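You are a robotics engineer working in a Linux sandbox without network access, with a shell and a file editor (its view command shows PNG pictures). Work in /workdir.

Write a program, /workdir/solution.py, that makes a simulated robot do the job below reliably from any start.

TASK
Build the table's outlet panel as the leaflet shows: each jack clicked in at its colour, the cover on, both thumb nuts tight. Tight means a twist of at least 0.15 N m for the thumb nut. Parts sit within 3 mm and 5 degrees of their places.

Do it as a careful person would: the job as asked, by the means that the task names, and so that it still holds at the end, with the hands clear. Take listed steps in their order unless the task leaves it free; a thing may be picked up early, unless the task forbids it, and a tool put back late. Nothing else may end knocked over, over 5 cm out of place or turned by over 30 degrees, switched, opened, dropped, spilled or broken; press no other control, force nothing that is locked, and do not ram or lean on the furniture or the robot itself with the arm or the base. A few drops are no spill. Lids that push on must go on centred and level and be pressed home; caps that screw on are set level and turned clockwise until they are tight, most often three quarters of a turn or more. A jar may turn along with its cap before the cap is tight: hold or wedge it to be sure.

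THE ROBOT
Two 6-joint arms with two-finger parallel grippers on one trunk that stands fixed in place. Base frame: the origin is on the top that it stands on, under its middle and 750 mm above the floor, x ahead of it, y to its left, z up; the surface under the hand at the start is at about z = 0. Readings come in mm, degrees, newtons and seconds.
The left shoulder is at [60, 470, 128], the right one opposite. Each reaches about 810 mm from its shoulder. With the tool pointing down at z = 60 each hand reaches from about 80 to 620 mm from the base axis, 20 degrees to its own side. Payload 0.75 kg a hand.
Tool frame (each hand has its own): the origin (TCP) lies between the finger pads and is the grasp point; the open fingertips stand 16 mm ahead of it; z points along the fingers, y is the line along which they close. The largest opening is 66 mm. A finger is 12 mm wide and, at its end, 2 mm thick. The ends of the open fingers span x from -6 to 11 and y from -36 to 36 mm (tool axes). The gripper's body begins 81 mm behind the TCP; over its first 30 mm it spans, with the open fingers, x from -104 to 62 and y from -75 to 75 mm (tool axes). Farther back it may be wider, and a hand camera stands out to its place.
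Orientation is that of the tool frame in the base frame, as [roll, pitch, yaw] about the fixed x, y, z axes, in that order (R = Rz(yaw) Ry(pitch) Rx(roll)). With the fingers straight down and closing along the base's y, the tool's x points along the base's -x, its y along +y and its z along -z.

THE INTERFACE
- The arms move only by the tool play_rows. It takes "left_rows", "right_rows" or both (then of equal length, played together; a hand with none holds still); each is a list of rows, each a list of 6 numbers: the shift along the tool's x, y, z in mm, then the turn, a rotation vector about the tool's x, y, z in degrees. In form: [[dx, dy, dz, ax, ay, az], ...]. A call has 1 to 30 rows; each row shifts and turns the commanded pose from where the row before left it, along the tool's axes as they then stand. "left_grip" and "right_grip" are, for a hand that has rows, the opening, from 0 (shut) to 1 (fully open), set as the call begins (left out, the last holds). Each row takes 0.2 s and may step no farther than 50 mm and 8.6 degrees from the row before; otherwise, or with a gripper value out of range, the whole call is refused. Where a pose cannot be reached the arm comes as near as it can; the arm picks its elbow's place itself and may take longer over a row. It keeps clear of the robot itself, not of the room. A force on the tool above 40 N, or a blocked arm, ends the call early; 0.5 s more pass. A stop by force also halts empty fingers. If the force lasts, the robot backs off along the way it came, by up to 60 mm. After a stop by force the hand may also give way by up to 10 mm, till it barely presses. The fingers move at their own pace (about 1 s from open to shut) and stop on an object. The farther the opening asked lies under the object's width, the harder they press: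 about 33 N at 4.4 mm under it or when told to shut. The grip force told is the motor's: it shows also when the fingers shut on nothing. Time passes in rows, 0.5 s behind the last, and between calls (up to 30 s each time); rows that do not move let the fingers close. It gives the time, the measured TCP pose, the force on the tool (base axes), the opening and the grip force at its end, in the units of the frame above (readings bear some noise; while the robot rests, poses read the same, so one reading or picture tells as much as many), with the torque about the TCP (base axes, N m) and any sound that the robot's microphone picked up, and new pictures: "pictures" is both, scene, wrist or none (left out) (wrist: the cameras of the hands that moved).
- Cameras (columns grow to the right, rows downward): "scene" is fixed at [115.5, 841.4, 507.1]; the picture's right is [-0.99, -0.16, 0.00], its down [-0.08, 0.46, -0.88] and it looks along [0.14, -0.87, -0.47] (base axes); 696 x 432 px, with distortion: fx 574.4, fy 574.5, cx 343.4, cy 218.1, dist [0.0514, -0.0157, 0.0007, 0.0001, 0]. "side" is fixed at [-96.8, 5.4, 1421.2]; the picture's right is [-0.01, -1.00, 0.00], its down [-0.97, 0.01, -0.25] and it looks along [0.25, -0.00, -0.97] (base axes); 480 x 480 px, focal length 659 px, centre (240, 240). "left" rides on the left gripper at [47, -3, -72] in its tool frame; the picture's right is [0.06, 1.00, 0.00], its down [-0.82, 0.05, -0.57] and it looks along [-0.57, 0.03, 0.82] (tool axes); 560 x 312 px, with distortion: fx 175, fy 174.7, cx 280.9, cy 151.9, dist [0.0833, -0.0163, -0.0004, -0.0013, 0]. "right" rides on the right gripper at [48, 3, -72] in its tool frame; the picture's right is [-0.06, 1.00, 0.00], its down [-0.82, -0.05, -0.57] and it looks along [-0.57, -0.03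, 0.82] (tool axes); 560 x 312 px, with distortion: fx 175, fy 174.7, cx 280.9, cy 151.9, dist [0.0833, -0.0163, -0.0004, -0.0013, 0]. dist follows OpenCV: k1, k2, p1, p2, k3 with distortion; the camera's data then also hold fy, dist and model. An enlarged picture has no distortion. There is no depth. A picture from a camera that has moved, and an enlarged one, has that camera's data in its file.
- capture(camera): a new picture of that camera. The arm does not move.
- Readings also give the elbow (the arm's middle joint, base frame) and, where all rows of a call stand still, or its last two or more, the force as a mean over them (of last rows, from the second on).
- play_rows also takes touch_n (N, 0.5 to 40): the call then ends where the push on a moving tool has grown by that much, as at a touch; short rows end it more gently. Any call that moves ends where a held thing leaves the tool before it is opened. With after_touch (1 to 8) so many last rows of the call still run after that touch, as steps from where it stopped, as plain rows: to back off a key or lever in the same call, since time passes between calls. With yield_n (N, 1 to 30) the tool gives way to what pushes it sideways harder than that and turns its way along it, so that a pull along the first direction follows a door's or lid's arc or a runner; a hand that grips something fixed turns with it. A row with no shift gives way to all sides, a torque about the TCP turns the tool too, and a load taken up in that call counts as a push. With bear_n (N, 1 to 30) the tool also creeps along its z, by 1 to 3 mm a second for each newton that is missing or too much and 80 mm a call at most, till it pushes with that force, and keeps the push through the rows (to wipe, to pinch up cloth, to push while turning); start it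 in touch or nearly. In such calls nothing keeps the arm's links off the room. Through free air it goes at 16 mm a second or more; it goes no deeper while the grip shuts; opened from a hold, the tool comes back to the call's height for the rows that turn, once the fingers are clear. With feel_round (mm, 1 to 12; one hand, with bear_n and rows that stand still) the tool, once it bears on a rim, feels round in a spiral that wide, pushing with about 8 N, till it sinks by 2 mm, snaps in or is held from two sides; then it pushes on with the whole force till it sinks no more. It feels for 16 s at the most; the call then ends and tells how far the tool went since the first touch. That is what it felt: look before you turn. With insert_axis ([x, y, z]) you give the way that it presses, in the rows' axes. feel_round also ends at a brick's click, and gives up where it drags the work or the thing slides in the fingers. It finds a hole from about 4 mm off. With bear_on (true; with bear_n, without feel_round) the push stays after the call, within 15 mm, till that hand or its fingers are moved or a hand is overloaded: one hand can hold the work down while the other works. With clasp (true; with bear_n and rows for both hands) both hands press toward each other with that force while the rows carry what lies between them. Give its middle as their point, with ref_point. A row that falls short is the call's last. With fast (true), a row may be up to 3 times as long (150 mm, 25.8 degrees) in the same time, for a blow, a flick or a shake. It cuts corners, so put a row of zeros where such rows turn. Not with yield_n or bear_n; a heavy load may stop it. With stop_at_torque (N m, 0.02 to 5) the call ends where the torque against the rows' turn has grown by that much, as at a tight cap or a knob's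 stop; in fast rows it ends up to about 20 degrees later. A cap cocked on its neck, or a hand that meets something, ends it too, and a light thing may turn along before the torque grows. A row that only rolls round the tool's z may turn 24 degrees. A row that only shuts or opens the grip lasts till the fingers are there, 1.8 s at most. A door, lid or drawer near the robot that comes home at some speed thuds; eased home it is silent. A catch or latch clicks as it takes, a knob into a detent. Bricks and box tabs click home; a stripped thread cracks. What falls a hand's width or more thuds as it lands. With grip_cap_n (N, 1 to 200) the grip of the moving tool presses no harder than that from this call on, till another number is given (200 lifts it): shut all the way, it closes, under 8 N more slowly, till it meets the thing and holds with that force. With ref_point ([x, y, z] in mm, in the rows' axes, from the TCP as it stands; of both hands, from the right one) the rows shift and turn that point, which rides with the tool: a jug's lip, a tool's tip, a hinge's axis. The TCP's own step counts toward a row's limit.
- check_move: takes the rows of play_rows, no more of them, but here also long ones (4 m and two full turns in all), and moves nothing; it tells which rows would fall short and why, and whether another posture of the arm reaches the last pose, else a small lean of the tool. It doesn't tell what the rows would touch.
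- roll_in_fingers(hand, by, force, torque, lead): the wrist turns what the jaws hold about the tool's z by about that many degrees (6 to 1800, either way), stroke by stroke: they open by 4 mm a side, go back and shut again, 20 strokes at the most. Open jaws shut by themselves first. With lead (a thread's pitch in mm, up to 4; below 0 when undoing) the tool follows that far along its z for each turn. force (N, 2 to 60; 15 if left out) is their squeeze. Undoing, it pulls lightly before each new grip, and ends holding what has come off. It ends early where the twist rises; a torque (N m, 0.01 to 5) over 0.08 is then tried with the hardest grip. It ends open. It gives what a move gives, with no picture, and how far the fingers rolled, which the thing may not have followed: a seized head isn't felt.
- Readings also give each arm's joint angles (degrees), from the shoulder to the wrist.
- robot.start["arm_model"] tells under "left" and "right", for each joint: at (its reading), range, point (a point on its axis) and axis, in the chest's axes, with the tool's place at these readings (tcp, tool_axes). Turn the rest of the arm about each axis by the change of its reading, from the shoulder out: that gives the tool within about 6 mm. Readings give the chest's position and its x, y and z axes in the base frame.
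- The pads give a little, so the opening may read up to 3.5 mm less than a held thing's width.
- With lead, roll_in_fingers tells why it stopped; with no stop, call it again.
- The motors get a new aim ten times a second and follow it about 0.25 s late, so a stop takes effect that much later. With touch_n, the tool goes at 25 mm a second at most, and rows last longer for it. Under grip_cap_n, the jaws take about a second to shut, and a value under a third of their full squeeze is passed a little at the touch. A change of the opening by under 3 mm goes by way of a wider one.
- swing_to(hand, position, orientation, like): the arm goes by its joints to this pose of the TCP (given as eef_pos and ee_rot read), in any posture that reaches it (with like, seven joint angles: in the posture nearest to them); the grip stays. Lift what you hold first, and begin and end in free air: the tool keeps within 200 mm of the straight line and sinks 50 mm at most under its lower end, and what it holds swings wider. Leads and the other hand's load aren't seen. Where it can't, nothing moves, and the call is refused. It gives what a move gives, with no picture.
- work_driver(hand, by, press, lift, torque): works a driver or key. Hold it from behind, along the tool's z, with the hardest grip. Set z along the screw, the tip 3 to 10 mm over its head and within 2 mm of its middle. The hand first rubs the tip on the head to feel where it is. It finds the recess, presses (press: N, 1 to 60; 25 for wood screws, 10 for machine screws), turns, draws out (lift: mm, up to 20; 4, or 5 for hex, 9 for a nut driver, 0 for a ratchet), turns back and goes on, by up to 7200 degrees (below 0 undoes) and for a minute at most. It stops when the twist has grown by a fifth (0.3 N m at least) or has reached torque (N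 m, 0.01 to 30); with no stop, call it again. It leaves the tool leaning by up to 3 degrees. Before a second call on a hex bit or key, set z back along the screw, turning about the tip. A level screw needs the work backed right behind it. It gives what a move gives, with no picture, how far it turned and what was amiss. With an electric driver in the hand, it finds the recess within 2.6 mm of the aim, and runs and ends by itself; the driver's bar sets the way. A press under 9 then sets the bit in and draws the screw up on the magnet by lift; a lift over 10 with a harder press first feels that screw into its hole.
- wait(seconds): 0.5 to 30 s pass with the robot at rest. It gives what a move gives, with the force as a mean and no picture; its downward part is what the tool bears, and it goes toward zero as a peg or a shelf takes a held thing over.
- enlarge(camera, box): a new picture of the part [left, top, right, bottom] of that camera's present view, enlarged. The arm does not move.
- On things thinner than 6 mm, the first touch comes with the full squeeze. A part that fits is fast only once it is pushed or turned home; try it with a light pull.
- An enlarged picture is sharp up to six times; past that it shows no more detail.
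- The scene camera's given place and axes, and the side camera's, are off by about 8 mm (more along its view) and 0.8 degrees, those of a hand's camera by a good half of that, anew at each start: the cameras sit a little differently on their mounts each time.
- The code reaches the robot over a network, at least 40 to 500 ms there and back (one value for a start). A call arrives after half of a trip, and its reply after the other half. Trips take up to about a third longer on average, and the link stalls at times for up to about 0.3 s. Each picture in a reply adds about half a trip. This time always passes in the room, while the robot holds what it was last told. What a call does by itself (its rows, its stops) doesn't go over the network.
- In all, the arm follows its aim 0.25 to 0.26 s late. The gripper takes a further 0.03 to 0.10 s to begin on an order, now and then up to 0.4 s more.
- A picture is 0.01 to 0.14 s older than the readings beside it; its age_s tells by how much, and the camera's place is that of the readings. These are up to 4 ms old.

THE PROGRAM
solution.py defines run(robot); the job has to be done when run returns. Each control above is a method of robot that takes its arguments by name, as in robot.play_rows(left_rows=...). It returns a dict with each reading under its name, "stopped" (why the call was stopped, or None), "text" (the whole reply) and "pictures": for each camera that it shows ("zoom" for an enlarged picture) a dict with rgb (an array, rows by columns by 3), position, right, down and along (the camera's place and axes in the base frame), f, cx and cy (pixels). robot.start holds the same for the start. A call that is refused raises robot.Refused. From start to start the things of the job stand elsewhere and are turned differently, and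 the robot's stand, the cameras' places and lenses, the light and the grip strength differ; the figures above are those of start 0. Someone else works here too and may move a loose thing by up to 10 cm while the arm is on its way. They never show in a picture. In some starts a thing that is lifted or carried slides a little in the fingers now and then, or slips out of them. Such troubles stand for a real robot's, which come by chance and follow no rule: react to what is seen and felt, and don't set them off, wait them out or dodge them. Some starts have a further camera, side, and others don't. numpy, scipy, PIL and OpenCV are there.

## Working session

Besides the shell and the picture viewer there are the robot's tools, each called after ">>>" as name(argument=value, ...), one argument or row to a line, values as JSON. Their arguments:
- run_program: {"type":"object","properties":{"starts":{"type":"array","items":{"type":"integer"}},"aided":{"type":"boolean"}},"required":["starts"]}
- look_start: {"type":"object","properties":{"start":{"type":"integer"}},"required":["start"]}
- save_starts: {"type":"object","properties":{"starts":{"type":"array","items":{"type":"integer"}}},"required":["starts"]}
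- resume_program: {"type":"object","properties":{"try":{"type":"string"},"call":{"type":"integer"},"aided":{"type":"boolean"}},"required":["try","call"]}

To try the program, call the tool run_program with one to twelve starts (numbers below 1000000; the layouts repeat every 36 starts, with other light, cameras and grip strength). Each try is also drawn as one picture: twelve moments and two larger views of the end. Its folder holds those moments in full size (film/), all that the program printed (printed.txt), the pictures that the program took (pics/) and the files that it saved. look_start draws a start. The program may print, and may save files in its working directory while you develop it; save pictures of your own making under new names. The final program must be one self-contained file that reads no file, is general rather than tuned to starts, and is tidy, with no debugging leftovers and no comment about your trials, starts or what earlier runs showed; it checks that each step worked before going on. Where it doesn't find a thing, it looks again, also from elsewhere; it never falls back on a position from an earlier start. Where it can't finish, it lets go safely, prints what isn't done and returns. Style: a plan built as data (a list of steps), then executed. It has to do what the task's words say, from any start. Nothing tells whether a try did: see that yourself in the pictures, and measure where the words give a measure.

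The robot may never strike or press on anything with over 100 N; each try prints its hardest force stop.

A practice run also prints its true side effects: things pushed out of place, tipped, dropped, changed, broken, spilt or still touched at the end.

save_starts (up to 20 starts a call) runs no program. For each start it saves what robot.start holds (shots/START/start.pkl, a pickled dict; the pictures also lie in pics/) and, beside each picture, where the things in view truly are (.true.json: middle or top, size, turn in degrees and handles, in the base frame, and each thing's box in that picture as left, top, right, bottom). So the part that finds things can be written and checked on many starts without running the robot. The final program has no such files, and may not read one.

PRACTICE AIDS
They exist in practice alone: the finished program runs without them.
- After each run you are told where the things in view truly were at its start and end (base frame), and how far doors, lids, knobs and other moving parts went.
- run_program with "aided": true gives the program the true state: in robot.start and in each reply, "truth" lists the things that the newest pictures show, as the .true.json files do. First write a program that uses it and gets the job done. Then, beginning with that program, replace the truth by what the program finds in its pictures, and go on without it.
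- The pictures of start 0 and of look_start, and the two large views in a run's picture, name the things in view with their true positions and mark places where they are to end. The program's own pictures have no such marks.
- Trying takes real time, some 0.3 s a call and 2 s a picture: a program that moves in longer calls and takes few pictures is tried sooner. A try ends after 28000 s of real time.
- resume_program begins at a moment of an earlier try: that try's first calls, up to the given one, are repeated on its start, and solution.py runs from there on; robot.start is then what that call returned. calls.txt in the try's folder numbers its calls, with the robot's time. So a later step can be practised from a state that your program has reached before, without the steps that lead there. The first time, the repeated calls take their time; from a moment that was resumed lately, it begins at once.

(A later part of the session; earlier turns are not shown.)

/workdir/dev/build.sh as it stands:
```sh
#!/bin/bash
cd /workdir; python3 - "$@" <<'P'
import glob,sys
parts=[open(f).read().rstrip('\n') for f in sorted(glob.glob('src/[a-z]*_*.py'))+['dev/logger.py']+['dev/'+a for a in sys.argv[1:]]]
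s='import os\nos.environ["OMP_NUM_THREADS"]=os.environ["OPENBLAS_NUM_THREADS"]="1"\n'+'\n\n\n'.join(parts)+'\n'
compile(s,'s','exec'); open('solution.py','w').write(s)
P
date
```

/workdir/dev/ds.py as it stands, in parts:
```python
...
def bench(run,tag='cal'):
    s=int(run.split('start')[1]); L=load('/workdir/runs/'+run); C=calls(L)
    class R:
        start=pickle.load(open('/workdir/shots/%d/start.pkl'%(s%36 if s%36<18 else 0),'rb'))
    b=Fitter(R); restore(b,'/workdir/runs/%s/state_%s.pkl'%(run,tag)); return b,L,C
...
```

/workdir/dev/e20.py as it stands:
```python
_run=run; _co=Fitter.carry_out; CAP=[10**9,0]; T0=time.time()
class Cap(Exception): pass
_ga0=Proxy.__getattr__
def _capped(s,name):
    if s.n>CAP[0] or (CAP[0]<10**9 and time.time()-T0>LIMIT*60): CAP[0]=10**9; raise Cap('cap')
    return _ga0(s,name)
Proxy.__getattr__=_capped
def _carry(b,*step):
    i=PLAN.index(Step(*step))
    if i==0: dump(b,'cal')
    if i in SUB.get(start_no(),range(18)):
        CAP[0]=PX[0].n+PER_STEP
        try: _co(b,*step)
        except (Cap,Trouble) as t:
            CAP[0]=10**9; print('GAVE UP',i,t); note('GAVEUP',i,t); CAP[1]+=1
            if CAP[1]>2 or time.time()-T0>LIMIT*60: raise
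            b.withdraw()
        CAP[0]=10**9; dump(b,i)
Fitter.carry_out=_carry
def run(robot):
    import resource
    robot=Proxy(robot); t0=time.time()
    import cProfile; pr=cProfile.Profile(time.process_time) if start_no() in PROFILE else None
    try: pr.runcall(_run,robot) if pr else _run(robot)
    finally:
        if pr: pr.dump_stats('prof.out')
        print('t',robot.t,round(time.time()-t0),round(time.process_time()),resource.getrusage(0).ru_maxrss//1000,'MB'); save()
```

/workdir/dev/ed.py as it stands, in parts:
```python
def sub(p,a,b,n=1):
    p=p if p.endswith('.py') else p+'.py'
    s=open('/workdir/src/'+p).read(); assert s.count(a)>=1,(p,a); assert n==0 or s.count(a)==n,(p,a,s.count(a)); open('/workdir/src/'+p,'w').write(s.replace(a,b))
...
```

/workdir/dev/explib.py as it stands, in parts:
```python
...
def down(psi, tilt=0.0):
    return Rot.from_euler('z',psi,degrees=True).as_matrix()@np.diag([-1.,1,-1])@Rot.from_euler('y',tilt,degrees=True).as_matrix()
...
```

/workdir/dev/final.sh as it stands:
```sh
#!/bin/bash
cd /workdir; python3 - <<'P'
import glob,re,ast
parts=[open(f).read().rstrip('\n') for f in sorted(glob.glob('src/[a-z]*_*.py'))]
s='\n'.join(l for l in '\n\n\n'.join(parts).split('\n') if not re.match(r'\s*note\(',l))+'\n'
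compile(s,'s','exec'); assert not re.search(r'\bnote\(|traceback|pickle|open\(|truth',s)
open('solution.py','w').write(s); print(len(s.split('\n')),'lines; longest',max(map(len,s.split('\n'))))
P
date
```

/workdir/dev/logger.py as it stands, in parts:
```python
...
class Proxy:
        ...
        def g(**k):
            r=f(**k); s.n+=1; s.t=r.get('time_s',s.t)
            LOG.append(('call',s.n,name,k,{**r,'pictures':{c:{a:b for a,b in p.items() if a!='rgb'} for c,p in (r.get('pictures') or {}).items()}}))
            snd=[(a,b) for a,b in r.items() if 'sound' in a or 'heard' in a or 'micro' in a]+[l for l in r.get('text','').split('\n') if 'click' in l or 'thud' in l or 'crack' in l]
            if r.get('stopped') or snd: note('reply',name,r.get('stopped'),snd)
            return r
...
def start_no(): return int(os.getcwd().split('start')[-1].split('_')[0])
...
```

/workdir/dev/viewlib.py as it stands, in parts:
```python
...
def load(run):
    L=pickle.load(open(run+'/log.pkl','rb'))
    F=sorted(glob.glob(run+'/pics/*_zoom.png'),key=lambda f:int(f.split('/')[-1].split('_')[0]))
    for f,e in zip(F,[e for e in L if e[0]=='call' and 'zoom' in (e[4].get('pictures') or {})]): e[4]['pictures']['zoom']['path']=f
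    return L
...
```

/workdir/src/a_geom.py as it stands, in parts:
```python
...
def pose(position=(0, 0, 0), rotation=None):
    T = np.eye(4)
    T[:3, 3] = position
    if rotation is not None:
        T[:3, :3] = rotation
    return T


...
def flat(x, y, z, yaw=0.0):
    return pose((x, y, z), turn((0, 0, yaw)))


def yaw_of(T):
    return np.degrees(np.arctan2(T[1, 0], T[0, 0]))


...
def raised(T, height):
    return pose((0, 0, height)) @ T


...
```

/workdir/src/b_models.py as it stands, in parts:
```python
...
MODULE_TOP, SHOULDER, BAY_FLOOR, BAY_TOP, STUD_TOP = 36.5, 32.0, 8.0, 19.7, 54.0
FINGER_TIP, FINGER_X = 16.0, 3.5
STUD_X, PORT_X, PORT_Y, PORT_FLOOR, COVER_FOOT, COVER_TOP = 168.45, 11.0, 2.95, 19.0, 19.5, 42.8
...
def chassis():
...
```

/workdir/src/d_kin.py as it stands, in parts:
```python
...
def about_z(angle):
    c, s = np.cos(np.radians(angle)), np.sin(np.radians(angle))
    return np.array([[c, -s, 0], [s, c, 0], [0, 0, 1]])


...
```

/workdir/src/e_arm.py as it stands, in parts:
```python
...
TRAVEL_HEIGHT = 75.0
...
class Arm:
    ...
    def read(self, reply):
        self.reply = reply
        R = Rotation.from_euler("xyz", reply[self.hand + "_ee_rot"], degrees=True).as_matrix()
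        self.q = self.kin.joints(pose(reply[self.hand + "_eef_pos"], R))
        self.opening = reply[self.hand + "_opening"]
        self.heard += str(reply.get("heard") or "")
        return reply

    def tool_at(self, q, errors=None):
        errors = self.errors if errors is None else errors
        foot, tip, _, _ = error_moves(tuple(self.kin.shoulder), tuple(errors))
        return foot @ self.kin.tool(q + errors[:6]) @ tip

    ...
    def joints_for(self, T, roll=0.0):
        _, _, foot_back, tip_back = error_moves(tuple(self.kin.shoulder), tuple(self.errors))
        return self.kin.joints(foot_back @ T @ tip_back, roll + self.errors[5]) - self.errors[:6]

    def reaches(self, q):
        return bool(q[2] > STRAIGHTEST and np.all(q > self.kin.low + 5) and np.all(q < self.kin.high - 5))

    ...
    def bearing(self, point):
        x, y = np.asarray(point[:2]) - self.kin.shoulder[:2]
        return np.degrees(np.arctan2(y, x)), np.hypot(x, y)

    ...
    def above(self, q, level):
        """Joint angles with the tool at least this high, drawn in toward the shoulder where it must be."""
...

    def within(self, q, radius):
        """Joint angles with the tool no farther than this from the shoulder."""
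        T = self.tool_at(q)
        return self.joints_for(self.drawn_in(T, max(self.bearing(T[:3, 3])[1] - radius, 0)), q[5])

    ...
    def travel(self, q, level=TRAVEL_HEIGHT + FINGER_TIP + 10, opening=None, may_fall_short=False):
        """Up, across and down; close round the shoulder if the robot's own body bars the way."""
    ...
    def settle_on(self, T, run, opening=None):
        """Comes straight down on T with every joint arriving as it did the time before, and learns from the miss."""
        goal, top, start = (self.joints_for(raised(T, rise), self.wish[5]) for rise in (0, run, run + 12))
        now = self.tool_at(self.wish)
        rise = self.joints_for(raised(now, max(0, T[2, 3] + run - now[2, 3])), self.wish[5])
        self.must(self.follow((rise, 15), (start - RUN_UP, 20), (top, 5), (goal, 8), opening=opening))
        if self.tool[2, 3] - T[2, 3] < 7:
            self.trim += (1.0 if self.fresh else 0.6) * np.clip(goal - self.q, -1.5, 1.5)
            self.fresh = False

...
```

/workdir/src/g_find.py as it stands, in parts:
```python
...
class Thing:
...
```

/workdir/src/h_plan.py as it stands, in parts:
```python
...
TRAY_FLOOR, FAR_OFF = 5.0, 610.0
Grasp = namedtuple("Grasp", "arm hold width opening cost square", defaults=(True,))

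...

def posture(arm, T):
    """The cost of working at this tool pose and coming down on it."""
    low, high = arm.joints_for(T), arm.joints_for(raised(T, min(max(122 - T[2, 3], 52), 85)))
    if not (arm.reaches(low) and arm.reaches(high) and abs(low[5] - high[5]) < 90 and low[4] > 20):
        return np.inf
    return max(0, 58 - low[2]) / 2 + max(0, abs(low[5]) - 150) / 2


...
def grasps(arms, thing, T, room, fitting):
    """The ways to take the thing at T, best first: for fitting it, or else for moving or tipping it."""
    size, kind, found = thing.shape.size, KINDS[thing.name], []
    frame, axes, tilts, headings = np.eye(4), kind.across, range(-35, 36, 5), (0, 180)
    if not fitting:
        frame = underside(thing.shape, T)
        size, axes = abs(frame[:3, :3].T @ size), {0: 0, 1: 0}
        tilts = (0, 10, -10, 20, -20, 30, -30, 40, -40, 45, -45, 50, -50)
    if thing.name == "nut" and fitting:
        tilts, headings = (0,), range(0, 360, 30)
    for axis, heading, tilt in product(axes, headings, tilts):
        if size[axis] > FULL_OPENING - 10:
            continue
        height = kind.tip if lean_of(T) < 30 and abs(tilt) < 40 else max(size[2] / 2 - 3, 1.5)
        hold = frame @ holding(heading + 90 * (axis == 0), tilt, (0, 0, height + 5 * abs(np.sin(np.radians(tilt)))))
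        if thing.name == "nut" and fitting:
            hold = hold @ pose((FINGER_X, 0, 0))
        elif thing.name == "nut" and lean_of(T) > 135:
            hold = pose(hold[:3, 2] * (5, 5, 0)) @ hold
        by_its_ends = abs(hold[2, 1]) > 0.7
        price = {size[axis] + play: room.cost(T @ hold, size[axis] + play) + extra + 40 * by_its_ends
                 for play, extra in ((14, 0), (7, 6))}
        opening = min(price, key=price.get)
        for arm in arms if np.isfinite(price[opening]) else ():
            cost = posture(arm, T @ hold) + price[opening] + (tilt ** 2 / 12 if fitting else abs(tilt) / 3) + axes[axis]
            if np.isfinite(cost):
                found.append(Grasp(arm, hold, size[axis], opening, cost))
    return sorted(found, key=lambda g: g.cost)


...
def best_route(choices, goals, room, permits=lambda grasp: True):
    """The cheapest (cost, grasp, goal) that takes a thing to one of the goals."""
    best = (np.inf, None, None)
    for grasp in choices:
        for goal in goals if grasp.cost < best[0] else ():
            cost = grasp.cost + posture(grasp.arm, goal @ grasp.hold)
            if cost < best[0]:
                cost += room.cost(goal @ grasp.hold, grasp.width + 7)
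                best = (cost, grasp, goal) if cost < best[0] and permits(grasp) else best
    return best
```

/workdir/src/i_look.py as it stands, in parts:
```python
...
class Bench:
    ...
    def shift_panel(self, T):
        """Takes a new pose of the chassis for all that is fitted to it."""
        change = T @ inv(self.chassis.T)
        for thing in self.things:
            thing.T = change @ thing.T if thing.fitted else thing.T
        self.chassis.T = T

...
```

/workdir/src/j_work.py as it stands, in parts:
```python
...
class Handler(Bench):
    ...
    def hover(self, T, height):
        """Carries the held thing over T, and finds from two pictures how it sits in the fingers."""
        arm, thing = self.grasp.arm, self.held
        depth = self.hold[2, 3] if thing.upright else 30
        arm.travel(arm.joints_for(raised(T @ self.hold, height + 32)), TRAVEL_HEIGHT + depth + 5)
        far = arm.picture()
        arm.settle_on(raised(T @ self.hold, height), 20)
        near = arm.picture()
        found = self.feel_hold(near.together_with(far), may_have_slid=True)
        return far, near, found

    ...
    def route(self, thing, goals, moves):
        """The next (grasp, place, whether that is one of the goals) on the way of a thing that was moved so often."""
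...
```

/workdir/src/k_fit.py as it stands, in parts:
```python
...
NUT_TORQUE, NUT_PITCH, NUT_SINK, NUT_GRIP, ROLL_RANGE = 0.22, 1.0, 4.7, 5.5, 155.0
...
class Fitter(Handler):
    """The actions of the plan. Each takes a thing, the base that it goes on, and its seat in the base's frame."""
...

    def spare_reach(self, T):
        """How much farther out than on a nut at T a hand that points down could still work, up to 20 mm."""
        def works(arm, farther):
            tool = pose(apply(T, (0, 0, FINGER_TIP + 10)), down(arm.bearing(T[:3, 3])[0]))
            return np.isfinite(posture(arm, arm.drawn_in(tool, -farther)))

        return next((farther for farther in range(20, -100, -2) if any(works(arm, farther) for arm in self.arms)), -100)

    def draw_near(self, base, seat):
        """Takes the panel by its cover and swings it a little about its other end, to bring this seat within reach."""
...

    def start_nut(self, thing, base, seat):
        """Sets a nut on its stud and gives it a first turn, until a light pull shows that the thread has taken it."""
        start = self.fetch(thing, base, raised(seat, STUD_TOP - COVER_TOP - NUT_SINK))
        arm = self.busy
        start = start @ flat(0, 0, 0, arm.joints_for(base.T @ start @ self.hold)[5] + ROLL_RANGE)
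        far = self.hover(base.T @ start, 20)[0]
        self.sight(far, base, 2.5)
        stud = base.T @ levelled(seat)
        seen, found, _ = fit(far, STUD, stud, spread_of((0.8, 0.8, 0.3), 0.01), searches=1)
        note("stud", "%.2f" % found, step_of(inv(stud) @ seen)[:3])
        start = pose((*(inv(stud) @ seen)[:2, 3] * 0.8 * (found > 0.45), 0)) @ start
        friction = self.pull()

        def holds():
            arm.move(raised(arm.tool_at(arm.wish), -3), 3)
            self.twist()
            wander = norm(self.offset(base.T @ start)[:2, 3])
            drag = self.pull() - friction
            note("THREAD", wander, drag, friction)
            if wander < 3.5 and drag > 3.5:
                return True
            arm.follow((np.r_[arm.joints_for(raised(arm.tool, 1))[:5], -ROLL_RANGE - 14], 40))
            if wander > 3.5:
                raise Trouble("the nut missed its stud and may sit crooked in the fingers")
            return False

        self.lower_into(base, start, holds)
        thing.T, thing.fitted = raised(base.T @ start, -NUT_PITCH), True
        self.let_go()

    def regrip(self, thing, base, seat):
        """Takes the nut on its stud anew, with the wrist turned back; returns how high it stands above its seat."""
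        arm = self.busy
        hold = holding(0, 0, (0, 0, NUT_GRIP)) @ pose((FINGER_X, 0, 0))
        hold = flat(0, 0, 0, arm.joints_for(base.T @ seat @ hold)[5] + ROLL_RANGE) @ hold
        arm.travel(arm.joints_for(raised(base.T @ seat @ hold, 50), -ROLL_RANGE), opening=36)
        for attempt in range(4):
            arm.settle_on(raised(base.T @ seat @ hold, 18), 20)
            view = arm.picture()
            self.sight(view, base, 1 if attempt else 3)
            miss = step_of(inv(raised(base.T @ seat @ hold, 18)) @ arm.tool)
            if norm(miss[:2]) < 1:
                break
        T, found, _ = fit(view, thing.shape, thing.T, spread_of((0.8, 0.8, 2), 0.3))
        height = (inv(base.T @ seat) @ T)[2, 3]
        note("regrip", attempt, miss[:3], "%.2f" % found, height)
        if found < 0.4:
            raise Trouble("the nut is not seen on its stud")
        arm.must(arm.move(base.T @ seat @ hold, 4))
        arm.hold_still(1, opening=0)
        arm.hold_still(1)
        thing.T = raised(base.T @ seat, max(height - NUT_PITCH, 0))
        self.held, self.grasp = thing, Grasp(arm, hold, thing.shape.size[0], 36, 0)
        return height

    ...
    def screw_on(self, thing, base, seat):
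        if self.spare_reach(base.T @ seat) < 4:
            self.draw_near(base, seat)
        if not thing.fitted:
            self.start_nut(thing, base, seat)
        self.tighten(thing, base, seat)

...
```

```bash
cd /workdir; for r in 032_start49 032_start55; do echo == $r; grep -A70 DRAW runs/$r/notes.txt | grep -vE "reloc|  hold|  chassis|  wide|over" | head -60 | cut -c1-200; cat runs/$r/printed.txt | head; done
```

```text
== 032_start49
420 690 DRAW -10 9.0
431 707 shut 50.1 51.0 [-0.4  0.   1.2 -0.2  0.1 -0.1]
439 721 panel ['0.19', '0.87'] [ 3.  24.2  0.4  0.2  0.2 -8.6]
441 724 ROUTE nut right 0 24.1 6 True [340.1  -0.2] lean 0 0 
451 738 level 5.9 4.4 [-7.5, 0.7, 38.7]
459 748 shut 23.8 24.1 [ 1.1 -0.5  0.7  0.  -0.1  0.4]
467 763 stud 0.51 [ 0.6  0.5 -0. ]
475 773   miss [-0.7  0.2 12.4  0.1 -0.  -0. ]
477 776   miss [0.2 0.1 9.3 0.2 0.  0. ]
478 778 down nut [ 0.3 -0.3] [ 0.6  0.8 -0.8  0.1 -0.2 -0.3] [3.0, 5.0, 9.0] True
481 789 twist 154.9 [1.3 0.9 6.6] [3.4, 4.4, 11.1] -1.0 
483 792 THREAD 1.9 6.9 6.4
494 811 regrip 1 [-1.   0.   3.4] 0.91 6.3
499 825 twist 155.0 [-1.4 -1.8  2.6] [-5.7, 8.2, 0.8] 8.0 
508 843 regrip 0 [ 0.3 -0.  -2.4] 0.86 5.8
513 858 twist 154.7 [ 0.2 -0.1  3.5] [5.2, -7.9, 7.8] 5.0 
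526 881 regrip 2 [ 0.4  0.3 -0. ] 0.90 5.2
531 895 twist 154.8 [0.3 0.1 3.3] [-1.9, 3.7, 3.0] 6.0 
540 913 regrip 0 [-0.   0.4  0.9] 0.89 4.2
545 927 twist 154.8 [0.1 0.3 4.8] [-2.8, 6.5, 2.5] 5.0 
554 946 regrip 0 [-0.1 -0.4  2.3] 0.90 3.7
559 960 twist 154.6 [-0.6  0.5  3.2] [-1.0, 0.8, 0.0] 3.0 
568 977 regrip 0 [ 0.6  0.5 -3.2] 0.89 2.6
573 991 twist 154.5 [-0.1  0.1  2.9] [-3.8, 4.5, 0.5] 8.0 
582 1009 regrip 0 [ 0.2 -0.5 -0.4] 0.85 1.9
586 1016 reply play_rows stopped in row 7 (left hand): the torque grew by the amount asked; the commanded pose is now the measured one []
586 1016 twist -113.9 [0.4 0.3 5.8] [3.3, -5.1, 1.8] -16.0 stopped in row 7 (left hand): the torque grew by the amount 
596 1030 regrip 1 [ 0.4 -0.6 -3.1] 0.89 1.5
600 1035 reply play_rows stopped in row 3 (left hand): the torque grew by the amount asked; the commanded pose is now the measured one []
600 1035 twist -140.2 [0.9 0.3 3.5] [2.7, -4.7, 0.2] -12.0 stopped in row 3 (left hand): the torque grew by the amount 
603 1040 state 17
Trouble: the right arm was stopped: stopped in row 7 (right hand): the held thing left the tool; the commanded pose is now the measured one.
The outlet panel is built.
t 1051.1 936 45 275 MB
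== 032_start55
397 614 DRAW -26 12.0
408 630 shut 50.0 51.0 [ 0.8 -0.3  0.7 -0.1  0.2 -0.3]
416 644 panel ['0.23', '0.84'] [  5.6  26.5  -0.1   0.5   0.4 -10.9]
416 644 ROUTE nut right 0 24.1 6 False [170.   0.] lean 0 0 
423 656 level 5.5 5.9 [-1.1, -0.7, 17.6]
430 665 shut 23.6 24.1 [ 0.6  0.4  0.4 -0.1 -0.   0.1]
438 676 set [-0.6  0.9  0.1  0.2  0.1  0.3]
441 680 ROUTE nut left 0 24.1 8 True [374.9  37.3] lean 0 0 
449 696 level 0.2 -0.1 [1.1, -3.8, 14.4]
454 702 shut 24.0 24.1 [ 1.  -0.1  2.3  0.2 -0.  -0.1]
461 714 stud 0.67 [-0.4  0.9 -0. ]
469 723   miss [-0.3 -0.1  9.1 -0.1  0.1  0.1]
470 724 down nut [ 0.  -0.3] [ 0.1 -0.   0.9  0.   0.1  0.1] [3.5, -5.2, 11.5] True
473 735 twist 155.0 [0.1 1.4 6. ] [1.2, -1.8, 10.0] 7.0 
475 738 THREAD 0.2 6.0 6.2
488 761 regrip 2 [0.6 0.1 0.3] 0.96 6.2
493 774 twist 154.9 [-0.4  1.1  2.4] [-5.1, 7.1, -0.7] -1.0 
504 795 regrip 1 [-0.5 -0.6  0. ] 0.97 5.7
509 808 twist 154.2 [-0.   0.2  2.8] [6.4, -7.8, 7.7] 0.0 
518 825 regrip 0 [ 0.6 -0.1 -2.9] 0.94 5.6
523 839 twist 154.8 [0.  0.8 4.2] [7.6, -10.6, 8.5] 3.0 
534 859 regrip 1 [-0.4  0.   0.4] 0.91 5.4
539 873 twist 153.9 [-0.3 -0.4  2.5] [1.0, -2.2, 6.9] 25.0 
548 891 regrip 0 [-0.7 -0.1 -3.5] 0.96 4.9
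553 911 twist 154.0 [-0.7 -0.9  3.3] [4.8, -8.1, 10.1] 20.0 
564 930 regrip 1 [ 0.1  0.3 -0.2] 0.96 3.8
569 944 twist 154.3 [-0.   0.5  3. ] [3.7, -6.0, 5.0] 6.0 
580 964 regrip 1 [-0.3  0.2  0.1] 0.93 3.0
584 972 reply play_rows stopped in row 12 (left hand): the torque grew by the amount asked; the commanded pose is now the measured one []
584 972 twist -83.8 [-0.1  0.7  2.9] [-2.2, 2.4, -0.5] -17.0 stopped in row 12 (left hand): the torque grew by the amount
The outlet panel is built.
t 1005.6 935 42 275 MB
```

```bash
cd /workdir/dev; cat > t129.py <<'P'
from ds import *
b,L,C=bench('037_start71','15'); print(b.chassis.T[:3,3],yaw_of(b.chassis.T),STUD_TOP,COVER_TOP,FINGER_TIP,FINGER_X)
a=b.arms[0]; print(a.kin.upper,a.kin.fore,a.kin.hand,np.degrees(np.arctan2(*a.kin.upper)),a.errors)
G=b.chassis.T@flat(-STUD_X,0,0); print(a.bearing(G[:3,3]))
be=a.bearing(G[:3,3])[0]
for r in range(550,600,5):
    p=a.kin.shoulder[:2]+r*about_z(be)[:2,0]
    print(r,[round(a.joints_for(pose((*p,z),down(be)))[2],1) for z in (57,64,84,100,107,116,122)])
import glob
lo=[]
for f in glob.glob('/workdir/runs/03[5-9]*/log.pkl'):
    for e in pickle.load(open(f,'rb')):
        if e[0]=='call' and e[2]=='play_rows':
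            h='left' if 'left_rows' in e[3] else 'right'
            lo.append((e[4][h+'_joint angles'][3],f.split('/')[-2],e[1],'out of reach' in e[4]['text']))
print(sorted(lo)[:15])
P
timeout 100 python3 t129.py; grep -n "STRAIGHTEST\|\.reaches(" ../src/*.py
```

```text
[ 383.61 -162.49    0.04] -89.58537634197071 54.0 42.8 16.0 3.5
[ 59.54 300.07] 299.96753957757244 199.72901752044174 11.223191567133046 [-0.12  0.07  0.05 -0.04 -0.23  2.77  0.13 -0.14  0.54 -0.17  0.12  0.   -0.06 -0.5   0.24  0.09 -0.23]
(np.float64(-55.21080841248265), np.float64(565.0473834050256))
550 [np.float64(53.9), np.float64(53.0), np.float64(50.2), np.float64(47.5), np.float64(46.2), np.float64(44.4), np.float64(43.1)]
555 [np.float64(51.3), np.float64(50.4), np.float64(47.4), np.float64(44.5), np.float64(43.1), np.float64(41.1), np.float64(39.6)]
560 [np.float64(48.5), np.float64(47.5), np.float64(44.3), np.float64(41.2), np.float64(39.6), np.float64(37.4), np.float64(35.7)]
565 [np.float64(45.5), np.float64(44.5), np.float64(41.0), np.float64(37.5), np.float64(35.7), np.float64(33.1), np.float64(31.1)]
570 [np.float64(42.2), np.float64(41.1), np.float64(37.2), np.float64(33.2), np.float64(31.0), np.float64(27.7), np.float64(25.0)]
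575 [np.float64(38.6), np.float64(37.3), np.float64(32.8), np.float64(27.8), np.float64(24.8), np.float64(19.4), np.float64(nan)]
580 [np.float64(34.4), np.float64(32.8), np.float64(27.2), np.float64(19.4), np.float64(nan), np.float64(nan), np.float64(nan)]
585 [np.float64(29.2), np.float64(27.2), np.float64(18.0), np.float64(nan), np.float64(nan), np.float64(nan), np.float64(nan)]
590 [np.float64(21.8), np.float64(17.9), np.float64(nan), np.float64(nan), np.float64(nan), np.float64(nan), np.float64(nan)]
595 [np.float64(nan), np.float64(nan), np.float64(nan), np.float64(nan), np.float64(nan), np.float64(nan), np.float64(nan)]
[(18.6, '035_start35', 1, False), (28.4, '035_start62', 141, False), (28.5, '035_start62', 140, False), (30.7, '037_start67', 264, False), (31.8, '035_start35', 153, False), (31.8, '035_start35', 154, False), (32.0, '037_start67', 297, False), (32.5, '036_start65', 1, False), (32.5, '037_start65', 1, False), (32.5, '039_start65', 1, False), (33.0, '035_start35', 43, False), (33.0, '035_start35', 44, False), (33.2, '035_start32', 407, False), (33.8, '037_start67', 367, False), (33.8, '037_start67', 400, False)]
../src/e_arm.py:8:STRAIGHTEST = 34.0
../src/e_arm.py:95:        return bool(q[2] > STRAIGHTEST and np.all(q > self.kin.low + 5) and np.all(q < self.kin.high - 5))
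../src/e_arm.py:115:        return self.reaches(self.joints_for(T)) and self.leaflet.depth(T) < 5 and self.keeps_clear(T)
../src/e_arm.py:196:            if high[2] > STRAIGHTEST - 6:
../src/f_calib.py:125:                if arm.reaches(q):
../src/h_plan.py:76:    if not (arm.reaches(low) and arm.reaches(high) and abs(low[5] - high[5]) < 90 and low[4] > 20):
../src/i_look.py:168:            if arm.reaches(arm.joints_for(T)):
```

```bash
cd /workdir/dev; cat ed.py; cat > /tmp/e1.py <<'P'
from ed import *
import re
p='/workdir/src/k_fit.py'; s=open(p).read()
a=s.index('    def spare_reach('); b=s.index('    def start_nut(')
s=s[:a]+s[b:]
s=s.replace('''        if self.spare_reach(base.T @ seat) < 4:
            self.draw_near(base, seat)
''','')
open(p,'w').write(s)
sub('k_fit','arm.travel(arm.joints_for(raised(base.T @ seat @ hold, 50), -ROLL_RANGE), opening=36)','arm.travel(arm.over(base.T @ seat @ hold, 50, -ROLL_RANGE), opening=36)')
sub('j_work','arm.travel(arm.joints_for(raised(T @ self.hold, height + 32)), TRAVEL_HEIGHT + depth + 5)','arm.travel(arm.over(T @ self.hold, height + 32), TRAVEL_HEIGHT + depth + 5)')
sub('e_arm','''    def within(self, q, radius):''','''    def over(self, T, rise, roll=0.0):
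        return self.above(self.joints_for(T, roll), T[2, 3] + rise)

    def within(self, q, radius):''')
sub('e_arm','''        goal, top, start = (self.joints_for(raised(T, rise), self.wish[5]) for rise in (0, run, run + 12))
        now = self.tool_at(self.wish)
        rise = self.joints_for(raised(now, max(0, T[2, 3] + run - now[2, 3])), self.wish[5])
''','''        rise, goal = self.above(self.wish, T[2, 3] + run), self.joints_for(T, self.wish[5])
        top, start = (self.above(goal, T[2, 3] + height) for height in (run, run + 12))
''')
sub('h_plan','''Grasp = namedtuple("Grasp", "arm hold width opening cost square", defaults=(True,))''','''STRETCH = {"nut": 10.0}  # a nut needs little headroom, so it may be fitted at the edge of the reach, at this many times the cost
Grasp = namedtuple("Grasp", "arm hold width opening cost square stretch", defaults=(True, np.inf))''')
sub('h_plan','''def posture(arm, T):
    """The cost of working at this tool pose and coming down on it."""''','''def posture(arm, T, stretch=np.inf):
    """The cost of working at this tool pose; stretch multiplies it where the hand cannot come straight down on it."""''')
sub('h_plan','''    if not (arm.reaches(low) and arm.reaches(high) and abs(low[5] - high[5]) < 90 and low[4] > 20):
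        return np.inf
    return max(0, 58 - low[2]) / 2 + max(0, abs(low[5]) - 150) / 2
''','''    if not (arm.reaches(low) and low[4] > 20):
        return np.inf
    cost = max(0, 58 - low[2]) / 2 + max(0, abs(low[5]) - 150) / 2
    return cost if arm.reaches(high) and abs(low[5] - high[5]) < 90 else stretch * (cost + 1)
''')
sub('h_plan','found.append(Grasp(arm, hold, size[axis], opening, cost))','found.append(Grasp(arm, hold, size[axis], opening, cost, stretch=STRETCH.get(thing.name, np.inf)))')
sub('h_plan','cost = grasp.cost + posture(grasp.arm, goal @ grasp.hold)','cost = grasp.cost + posture(grasp.arm, goal @ grasp.hold, grasp.stretch)')
P
PYTHONPATH=.:$PYTHONPATH python3 /tmp/e1.py
cat > t128.py <<'P'
from ds import *
import time
b,L,C=bench('037_start71','15')
b.clutter=lambda p:0.; b.permits=lambda g,T:True; b.things=[t for t in b.things if t.fitted]
t=Thing('nut',flat(345,-505,2.5)); b.things.append(t)
for at in ((345,-505,2.5),(345,100,5)):
  t.T=flat(*at)
  for x in (370,380,390,400,410):
    b.leaflet.foot=x+105
    b.shift_panel(flat(x,-162,b.chassis.T[2,3],-90)); G=b.chassis.T@flat(-STUD_X,0,STUD_TOP-NUT_SINK); goals=[G@flat(0,0,0,a) for a in (0,120,240)]
    t0=time.time(); g,goal,last=b.route(t,goals,0)
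    print(x,[round(a.bearing(G[:3,3])[1]) for a in b.arms],g and (g.arm.hand,last,goal[:2,3]),round(time.time()-t0,1))
P
timeout 100 python3 t128.py
cat > sub.py <<'P'
SUB={107:[15,17],251:[15,17],287:[15,17]}
DROP={}
PER_STEP=420; LIMIT=10; PROFILE=[]
_so=Fitter.screw_on; _ti=Fitter.tighten; _posture=posture
def _far(arm,T,stretch=np.inf):
    return np.inf if arm.hand=='left' and np.isfinite(stretch) and arm.bearing(T[:3,3])[1]>550 else _posture(arm,T,stretch)
if start_no()==287: posture=_far
P
cd /workdir; dev/final.sh; python3 dev/lint.py 130; dev/build.sh e20.py sub.py
```

```text
def sub(p,a,b,n=1):
    p=p if p.endswith('.py') else p+'.py'
    s=open('/workdir/src/'+p).read(); assert s.count(a)>=1,(p,a); assert n==0 or s.count(a)==n,(p,a,s.count(a)); open('/workdir/src/'+p,'w').write(s.replace(a,b))
def between(p,a,b,new):
    p=p if p.endswith('.py') else p+'.py'
    s=open('/workdir/src/'+p).read(); i=s.index(a); j=s.index(b,i) if b else len(s); open('/workdir/src/'+p,'w').write(s[:i]+new+s[j:])
370 [558, 568] ('right', False, array([170.,   0.])) 0.2
380 [563, 574] ('right', False, array([170.,   0.])) 1.2
390 [569, 580] ('right', False, array([170.,   0.])) 1.1
400 [575, 585] ('right', False, array([170.,   0.])) 1.1
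410 [581, 591] None 3.2
370 [558, 568] ('left', True, array([370.  ,   6.45])) 0.0
380 [563, 574] ('left', True, array([380.  ,   6.45])) 1.2
390 [569, 580] ('left', True, array([390.  ,   6.45])) 1.2
400 [575, 585] ('left', True, array([400.  ,   6.45])) 1.1
410 [581, 591] None 3.4
2379 lines; longest 129
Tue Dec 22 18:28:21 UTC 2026
0 lines over 130
80 # A part's origin is the middle of its foot; x runs along the panel, y across it, z up.
1303 # tip: how high the fingertips hold the part for fitting it; across: the axes along which they may close then,
1304 # with their costs; turns: the turns under which it is the same; slide: how it may shift and turn in the fingers.
1305 # clear: the height above its seat at which it clears all else; play: how roomy the way in is; height: where above
1306 # its seat it is lined up; gates: the heights (aim, limit) that it must then sink to, one after the other.
1319 STRETCH = {"nut": 10.0}  # a nut needs little headroom, so it may be fitted at the edge of the reach, at this many times the cost
1455 # The spots that the cameras look at, as rings round a shoulder: (radius, bearings outward from straight ahead).
1694 SECOND_TIP = 145.0  # the cost of turning a lying thing round and tipping it then
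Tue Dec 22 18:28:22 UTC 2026
```

>>> run_program(
  starts=[107,251,287],
)

```text
start 107: the program ran to its end; ended at 738 s after 491 calls; force stops 0; side effects: none; picture: runs/041_start107/film.png
truly, at the start (base frame, mm): outlet chassis middle [385.0, -161.0, 27.0], turned -89.0 degrees; mains module middle [550.0, 85.0, 18.0], turned 88.0 degrees; jack carrier middle [305.0, 125.0, 23.0], turned -144.0 degrees; video module middle [362.0, 80.0, 23.0], turned 3.0 degrees; jack carrier middle [475.0, 214.0, 23.0], turned 174.0 degrees; fuse module middle [387.0, 137.0, 23.0], turned -116.0 degrees; mains module middle [478.0, -83.0, 18.0], turned 104.0 degrees; blank module middle [132.0, 45.0, 18.0], turned -9.0 degrees; charger module middle [190.0, 38.0, 18.0], turned -96.0 degrees; barrier middle [300.0, 80.0, 21.0], turned -90.0 degrees; end block middle [453.0, -617.0, 16.0], turned -59.0 degrees; end block middle [559.0, -523.0, 16.0], turned 157.0 degrees; outlet cover middle [290.0, -181.0, 12.0], turned -89.0 degrees; data jack middle [146.0, -332.0, 13.0], turned 171.0 degrees; data jack middle [142.0, -258.0, 13.0], turned 26.0 degrees; data jack middle [199.0, -376.0, 13.0], turned -16.0 degrees
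truly, at the end (base frame, mm): outlet chassis middle [378.0, -160.0, 27.0], turned -87.0 degrees; mains module middle [550.0, 85.0, 18.0], turned 88.0 degrees; jack carrier middle [305.0, 125.0, 23.0], turned -144.0 degrees; video module middle [362.0, 80.0, 23.0], turned 3.0 degrees; jack carrier middle [475.0, 214.0, 23.0], turned 174.0 degrees; fuse module middle [387.0, 137.0, 23.0], turned -116.0 degrees; mains module middle [478.0, -83.0, 18.0], turned 104.0 degrees; blank module middle [132.0, 45.0, 18.0], turned -9.0 degrees; charger module middle [190.0, 38.0, 18.0], turned -96.0 degrees; barrier middle [300.0, 80.0, 21.0], turned -90.0 degrees; end block middle [453.0, -617.0, 16.0], turned -59.0 degrees; end block middle [559.0, -523.0, 16.0], turned 157.0 degrees; outlet cover middle [378.0, -161.0, 31.0], turned 93.0 degrees; data jack middle [146.0, -332.0, 13.0], turned 171.0 degrees; data jack middle [142.0, -258.0, 13.0], turned 26.0 degrees; data jack middle [199.0, -376.0, 13.0], turned -16.0 degrees
The outlet panel is built.
t 737.8 504 37 293 MB

start 251: the program ran to its end; ended at 605 s after 377 calls; force stops 0; side effects: none; picture: runs/041_start251/film.png
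truly, at the start (base frame, mm): outlet chassis middle [385.0, -161.0, 27.0], turned -89.0 degrees; mains module middle [550.0, 85.0, 18.0], turned 88.0 degrees; jack carrier middle [305.0, 125.0, 23.0], turned -144.0 degrees; video module middle [362.0, 80.0, 23.0], turned 3.0 degrees; jack carrier middle [475.0, 214.0, 23.0], turned 174.0 degrees; fuse module middle [387.0, 137.0, 23.0], turned -116.0 degrees; mains module middle [478.0, -83.0, 18.0], turned 104.0 degrees; blank module middle [132.0, 45.0, 18.0], turned -9.0 degrees; charger module middle [190.0, 38.0, 18.0], turned -96.0 degrees; barrier middle [300.0, 80.0, 21.0], turned -90.0 degrees; end block middle [453.0, -617.0, 16.0], turned -59.0 degrees; end block middle [559.0, -523.0, 16.0], turned 157.0 degrees; outlet cover middle [290.0, -181.0, 12.0], turned -89.0 degrees; data jack middle [146.0, -332.0, 13.0], turned 171.0 degrees; data jack middle [142.0, -258.0, 13.0], turned 26.0 degrees; data jack middle [199.0, -376.0, 13.0], turned -16.0 degrees
truly, at the end (base frame, mm): outlet chassis middle [379.0, -160.0, 27.0], turned -87.0 degrees; mains module middle [550.0, 85.0, 18.0], turned 88.0 degrees; jack carrier middle [305.0, 125.0, 23.0], turned -144.0 degrees; video module middle [362.0, 80.0, 23.0], turned 3.0 degrees; jack carrier middle [475.0, 214.0, 23.0], turned 174.0 degrees; fuse module middle [387.0, 137.0, 23.0], turned -116.0 degrees; mains module middle [478.0, -83.0, 18.0], turned 104.0 degrees; blank module middle [132.0, 45.0, 18.0], turned -9.0 degrees; charger module middle [190.0, 38.0, 18.0], turned -96.0 degrees; barrier middle [300.0, 80.0, 21.0], turned -90.0 degrees; end block middle [453.0, -617.0, 16.0], turned -59.0 degrees; end block middle [559.0, -523.0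, 16.0], turned 157.0 degrees; outlet cover middle [379.0, -159.0, 31.0], turned 93.0 degrees; data jack middle [146.0, -332.0, 13.0], turned 171.0 degrees; data jack middle [142.0, -258.0, 13.0], turned 26.0 degrees; data jack middle [199.0, -376.0, 13.0], turned -16.0 degrees
The outlet panel is built.
t 605.4 411 28 253 MB

start 287: the program ran to its end; ended at 665 s after 462 calls; force stops 0; side effects: none; picture: runs/041_start287/film.png
truly, at the start (base frame, mm): outlet chassis middle [385.0, -161.0, 27.0], turned -89.0 degrees; mains module middle [550.0, 85.0, 18.0], turned 88.0 degrees; jack carrier middle [305.0, 125.0, 23.0], turned -144.0 degrees; video module middle [362.0, 80.0, 23.0], turned 3.0 degrees; jack carrier middle [475.0, 214.0, 23.0], turned 174.0 degrees; fuse module middle [387.0, 137.0, 23.0], turned -116.0 degrees; mains module middle [478.0, -83.0, 18.0], turned 104.0 degrees; blank module middle [132.0, 45.0, 18.0], turned -9.0 degrees; charger module middle [190.0, 38.0, 18.0], turned -96.0 degrees; barrier middle [300.0, 80.0, 21.0], turned -90.0 degrees; end block middle [453.0, -617.0, 16.0], turned -59.0 degrees; end block middle [559.0, -523.0, 16.0], turned 157.0 degrees; outlet cover middle [290.0, -181.0, 12.0], turned -89.0 degrees; data jack middle [146.0, -332.0, 13.0], turned 171.0 degrees; data jack middle [142.0, -258.0, 13.0], turned 26.0 degrees; data jack middle [199.0, -376.0, 13.0], turned -16.0 degrees
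truly, at the end (base frame, mm): outlet chassis middle [376.0, -160.0, 27.0], turned -87.0 degrees; mains module middle [550.0, 85.0, 18.0], turned 88.0 degrees; jack carrier middle [305.0, 125.0, 23.0], turned -144.0 degrees; video module middle [362.0, 80.0, 23.0], turned 3.0 degrees; jack carrier middle [475.0, 214.0, 23.0], turned 174.0 degrees; fuse module middle [387.0, 137.0, 23.0], turned -116.0 degrees; mains module middle [478.0, -83.0, 18.0], turned 104.0 degrees; blank module middle [132.0, 45.0, 18.0], turned -9.0 degrees; charger module middle [190.0, 38.0, 18.0], turned -96.0 degrees; barrier middle [300.0, 80.0, 21.0], turned -90.0 degrees; end block middle [453.0, -617.0, 16.0], turned -59.0 degrees; end block middle [559.0, -523.0, 16.0], turned 157.0 degrees; outlet cover middle [376.0, -161.0, 31.0], turned 93.0 degrees; data jack middle [146.0, -332.0, 13.0], turned 171.0 degrees; data jack middle [142.0, -258.0, 13.0], turned 26.0 degrees; data jack middle [199.0, -376.0, 13.0], turned -16.0 degrees
The outlet panel is built.
t 665.1 466 33 293 MB
```

```bash
cd /workdir; for s in 107 251 287; do echo == $s; grep -A400 "state 15" runs/041_start$s/notes.txt | grep -E "ROUTE|TROUBLE|THREAD|down nut|twist|regrip|stud|reply" | cut -c1-130 | head -34; done; python3 - <<'P'
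import pickle
for s in (107,251,287):
    print([pickle.load(open(f'/workdir/runs/041_start{s}/state_{t}.pkl','rb'))['chassis'][:2,3].round(1) for t in ('cal','15','17')])
P
```

```text
== 107
284 342 ROUTE nut right 0 24.1 7 False [170. -20.] lean 0 0 
308 377 ROUTE nut left 0 24.1 8 True [382.4   5.7] lean 0 0 
332 418 stud 0.50 [ 1.  -0.4 -0. ]
343 432 down nut [-0.3 -0.3] [-0.8 -1.1  0.2 -0.1  0.2  0.2] [8.3, -11.8, 9.9] True
346 443 twist 154.7 [-0.9 -1.7  7.4] [-8.4, 10.8, 3.8] 5.0 
348 446 THREAD 1.5 8.8 4.6
361 470 regrip 2 [ 0.  -0.2 -0.3] 0.88 6.3
366 484 twist 154.7 [-0.2 -1.2  4.5] [-2.7, 2.8, 5.0] 7.0 
375 502 regrip 0 [-0.2  0.5  2.8] 0.94 4.7
380 516 twist 154.7 [ 0.9 -0.3 12.1] [-10.7, 16.3, -2.5] 2.0 
395 542 regrip 3 [-0.1  0.5  2.2] 0.90 4.2
400 556 twist 154.6 [ 0.7 -0.2  4.5] [1.3, -2.6, 3.9] 3.0 
409 574 regrip 0 [ 0.3 -0.5  1.2] 0.94 3.6
414 587 twist 154.7 [1.1 0.3 3.4] [-6.4, 10.1, -0.2] 4.0 
429 614 regrip 3 [ 0.5  0.5 -4.3] 0.86 3.0
434 629 twist 154.4 [-0.2 -0.7  0.8] [-7.9, 8.8, -1.0] 8.0 
445 649 regrip 1 [ 0.7 -0.   0.7] 0.88 1.6
450 663 twist 154.3 [-0.5 -0.6  0.1] [9.2, -13.6, 8.2] 9.0 
459 681 regrip 0 [ 0.6 -0.2 -0.5] 0.89 0.8
464 694 reply play_rows stopped in row 10 (left hand): the torque grew by the amount asked; the commanded pose is now the measured
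464 694 twist 116.5 [-1.2  3.1  6.3] [0.1, 1.7, 0.2] -44.0 stopped in row 10 (left hand): the torque grew by the amount
477 717 regrip 2 [ 0.6 -0.5 -0.6] 0.93 0.4
481 722 reply play_rows stopped in row 3 (left hand): the torque grew by the amount asked; the commanded pose is now the measured 
481 722 twist -150.3 [2.  0.6 7.2] [2.0, -3.1, -0.9] -6.0 stopped in row 3 (left hand): the torque grew by the amount 
== 251
179 229 ROUTE nut right 0 24.1 7 False [170. -20.] lean 0 0 
204 268 ROUTE nut left 0 24.1 8 True [381.2   5.3] lean 0 0 
224 303 stud 0.70 [-0.2  1.  -0. ]
237 320 down nut [ 0.  -0.3] [ 0.1  0.3  0.9  0.   0.2 -0. ] [2.6, -3.9, 7.0] True
240 330 twist 154.7 [0.2 0.5 8. ] [0.3, 0.3, 7.9] 1.0 
242 333 THREAD 0.8 7.3 5.6
255 357 regrip 2 [-0.1  0.4  0.5] 0.94 5.9
260 370 twist 154.3 [-0.1  0.2  5.3] [2.4, -2.9, 1.4] 3.0 
271 391 regrip 1 [ 0.1  0.3 -1.7] 0.95 5.2
276 405 twist 154.6 [ 0.  -0.5  2.5] [-6.2, 9.0, -0.1] 1.0 
285 422 regrip 0 [0.3 0.2 0.5] 0.88 4.6
290 436 twist 154.5 [-1.5 -4.   0.7] [-3.9, 5.5, 1.4] 10.0 
301 457 regrip 1 [ 0.8 -0.3 -4.5] 0.92 3.5
306 471 twist 154.9 [0.5 0.8 5.6] [-5.1, 7.9, 1.6] 2.0 
319 494 regrip 2 [-0.8 -0.4 -2.4] 0.90 2.8
324 508 twist 154.6 [0.2 0.1 4.6] [8.8, -12.3, 9.1] 4.0 
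335 529 regrip 1 [ 0.8  0.2 -0.3] 0.88 2.0
340 542 twist 154.6 [0.2 0.1 2.8] [1.2, -1.8, 2.1] 4.0 
349 560 regrip 0 [0.5 0.6 2.4] 0.88 1.2
353 569 reply play_rows stopped in row 25 (left hand): the torque grew by the amount asked; the commanded pose is now the measured
353 569 twist 19.1 [0.3 0.6 5.4] [1.5, -2.0, 0.2] -13.0 stopped in row 25 (left hand): the torque grew by the amount
361 583 regrip 0 [ 0.5 -0.4 -1. ] 0.82 0.5
365 588 reply play_rows stopped in row 3 (left hand): the torque grew by the amount asked; the commanded pose is now the measured 
365 588 twist -151.7 [0.9 0.8 7.2] [1.6, -1.1, 0.7] -13.0 stopped in row 3 (left hand): the torque grew by the amount 
== 287
279 317 ROUTE nut right 0 24.1 6 True [381.7   5.5] lean 0 0 
303 354 stud 0.73 [0.8 0.1 0. ]
312 365 down nut [-0.3  0.3] [-0.3 -0.3  0.1  0.   0.2 -0.1] [15.9, 25.2, 3.0] True
315 376 twist 154.6 [0.4 0.2 7. ] [13.9, 20.2, 3.1] 3.0 
317 379 THREAD 0.5 5.3 5.3
330 400 regrip 2 [-0.1 -0.2 -2.5] 0.86 6.2
334 408 reply play_rows stopped in row 15 (left hand): the torque grew by the amount asked; the commanded pose is now the measured
334 408 twist -57.9 [0.6 0.1 1.1] [4.3, -6.0, 1.3] -19.0 stopped in row 15 (left hand): the torque grew by the amount
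344 422 regrip 1 [ 0.4 -0.9 -6.6] 0.89 5.9
348 432 reply play_rows stopped in row 25 (left hand): the torque grew by the amount asked; the commanded pose is now the measured
348 432 twist 13.4 [ 1.2 -0.9  1.6] [3.4, -4.4, 1.7] -24.0 stopped in row 25 (left hand): the torque grew by the amount
358 448 regrip 1 [-0.2  0.3 -1.6] 0.90 5.3
363 462 twist 155.0 [-0.5 -0.4  3.8] [-4.0, 5.3, 0.7] 5.0 
372 479 regrip 0 [-0.5  0.8  0.7] 0.95 4.5
377 493 twist 155.0 [-0.4 -0.4  3.2] [-10.6, 16.4, 0.3] 3.0 
388 513 regrip 1 [ 0.3 -0.5  1. ] 0.87 3.6
393 530 twist 154.4 [-0.7 -0.4  1.2] [-8.2, 11.5, 0.7] 12.0 
402 548 regrip 0 [-0.3 -0.1  3.2] 0.89 2.8
407 561 twist 154.7 [-0.9 -1.3  1.5] [-2.1, 3.4, 0.2] 3.0 
416 579 regrip 0 [0.1 0.9 1.7] 0.84 1.8
421 592 twist 154.8 [-0.5 -0.6  5.8] [-7.7, 11.5, 0.0] 4.0 
430 610 regrip 0 [0.1 0.4 0. ] 0.86 1.0
435 623 reply play_rows stopped in row 8 (left hand): the torque grew by the amount asked; the commanded pose is now the measured 
435 623 twist 105.1 [-1.3  4.   5.5] [3.6, -4.2, 1.0] -38.0 stopped in row 8 (left hand): the torque grew by the amount 
448 645 regrip 2 [ 0.4  0.4 -1. ] 0.86 0.4
452 650 reply play_rows stopped in row 3 (left hand): the torque grew by the amount asked; the commanded pose is now the measured 
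452 650 twist -148.8 [ 0.4 -0.1  4.4] [2.7, -1.9, 0.9] -21.0 stopped in row 3 (left hand): the torque grew by the amount 
[array([ 383.6, -162.9]), array([ 383.8, -162.8]), array([ 376.4, -161.9])]
[array([ 382.8, -163. ]), array([ 382.7, -163.1]), array([ 376. , -161.8])]
[array([ 383.3, -162.9]), array([ 383., -163.]), array([ 375.8, -162.4])]
```

```bash
cd /workdir; PYTHONPATH=dev:$PYTHONPATH python3 - <<'P'
from ed import *
sub('h_plan','''STRETCH = {"nut": 10.0}  # a nut needs little headroom, so it may be fitted at the edge of the reach, at this many times the cost''','''STRETCH = {"nut": 10.0}  # a nut needs little headroom, so it may be fitted at the edge of an arm's reach''')
P
dev/final.sh; python3 dev/lint.py 130 | head -3; cp solution.py /tmp/final_v3.py; cp -r src /tmp/src_bak16; diff /tmp/final_v2.py solution.py | grep -c '^[<>]'; python3 -c "import importlib.util as u;s=u.spec_from_file_location('s','solution.py');m=u.module_from_spec(s);s.loader.exec_module(m);print(len(m.PLAN))"
```

```text
2379 lines; longest 129
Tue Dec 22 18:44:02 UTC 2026
0 lines over 130
80 # A part's origin is the middle of its foot; x runs along the panel, y across it, z up.
1303 # tip: how high the fingertips hold the part for fitting it; across: the axes along which they may close then,
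56
18
```

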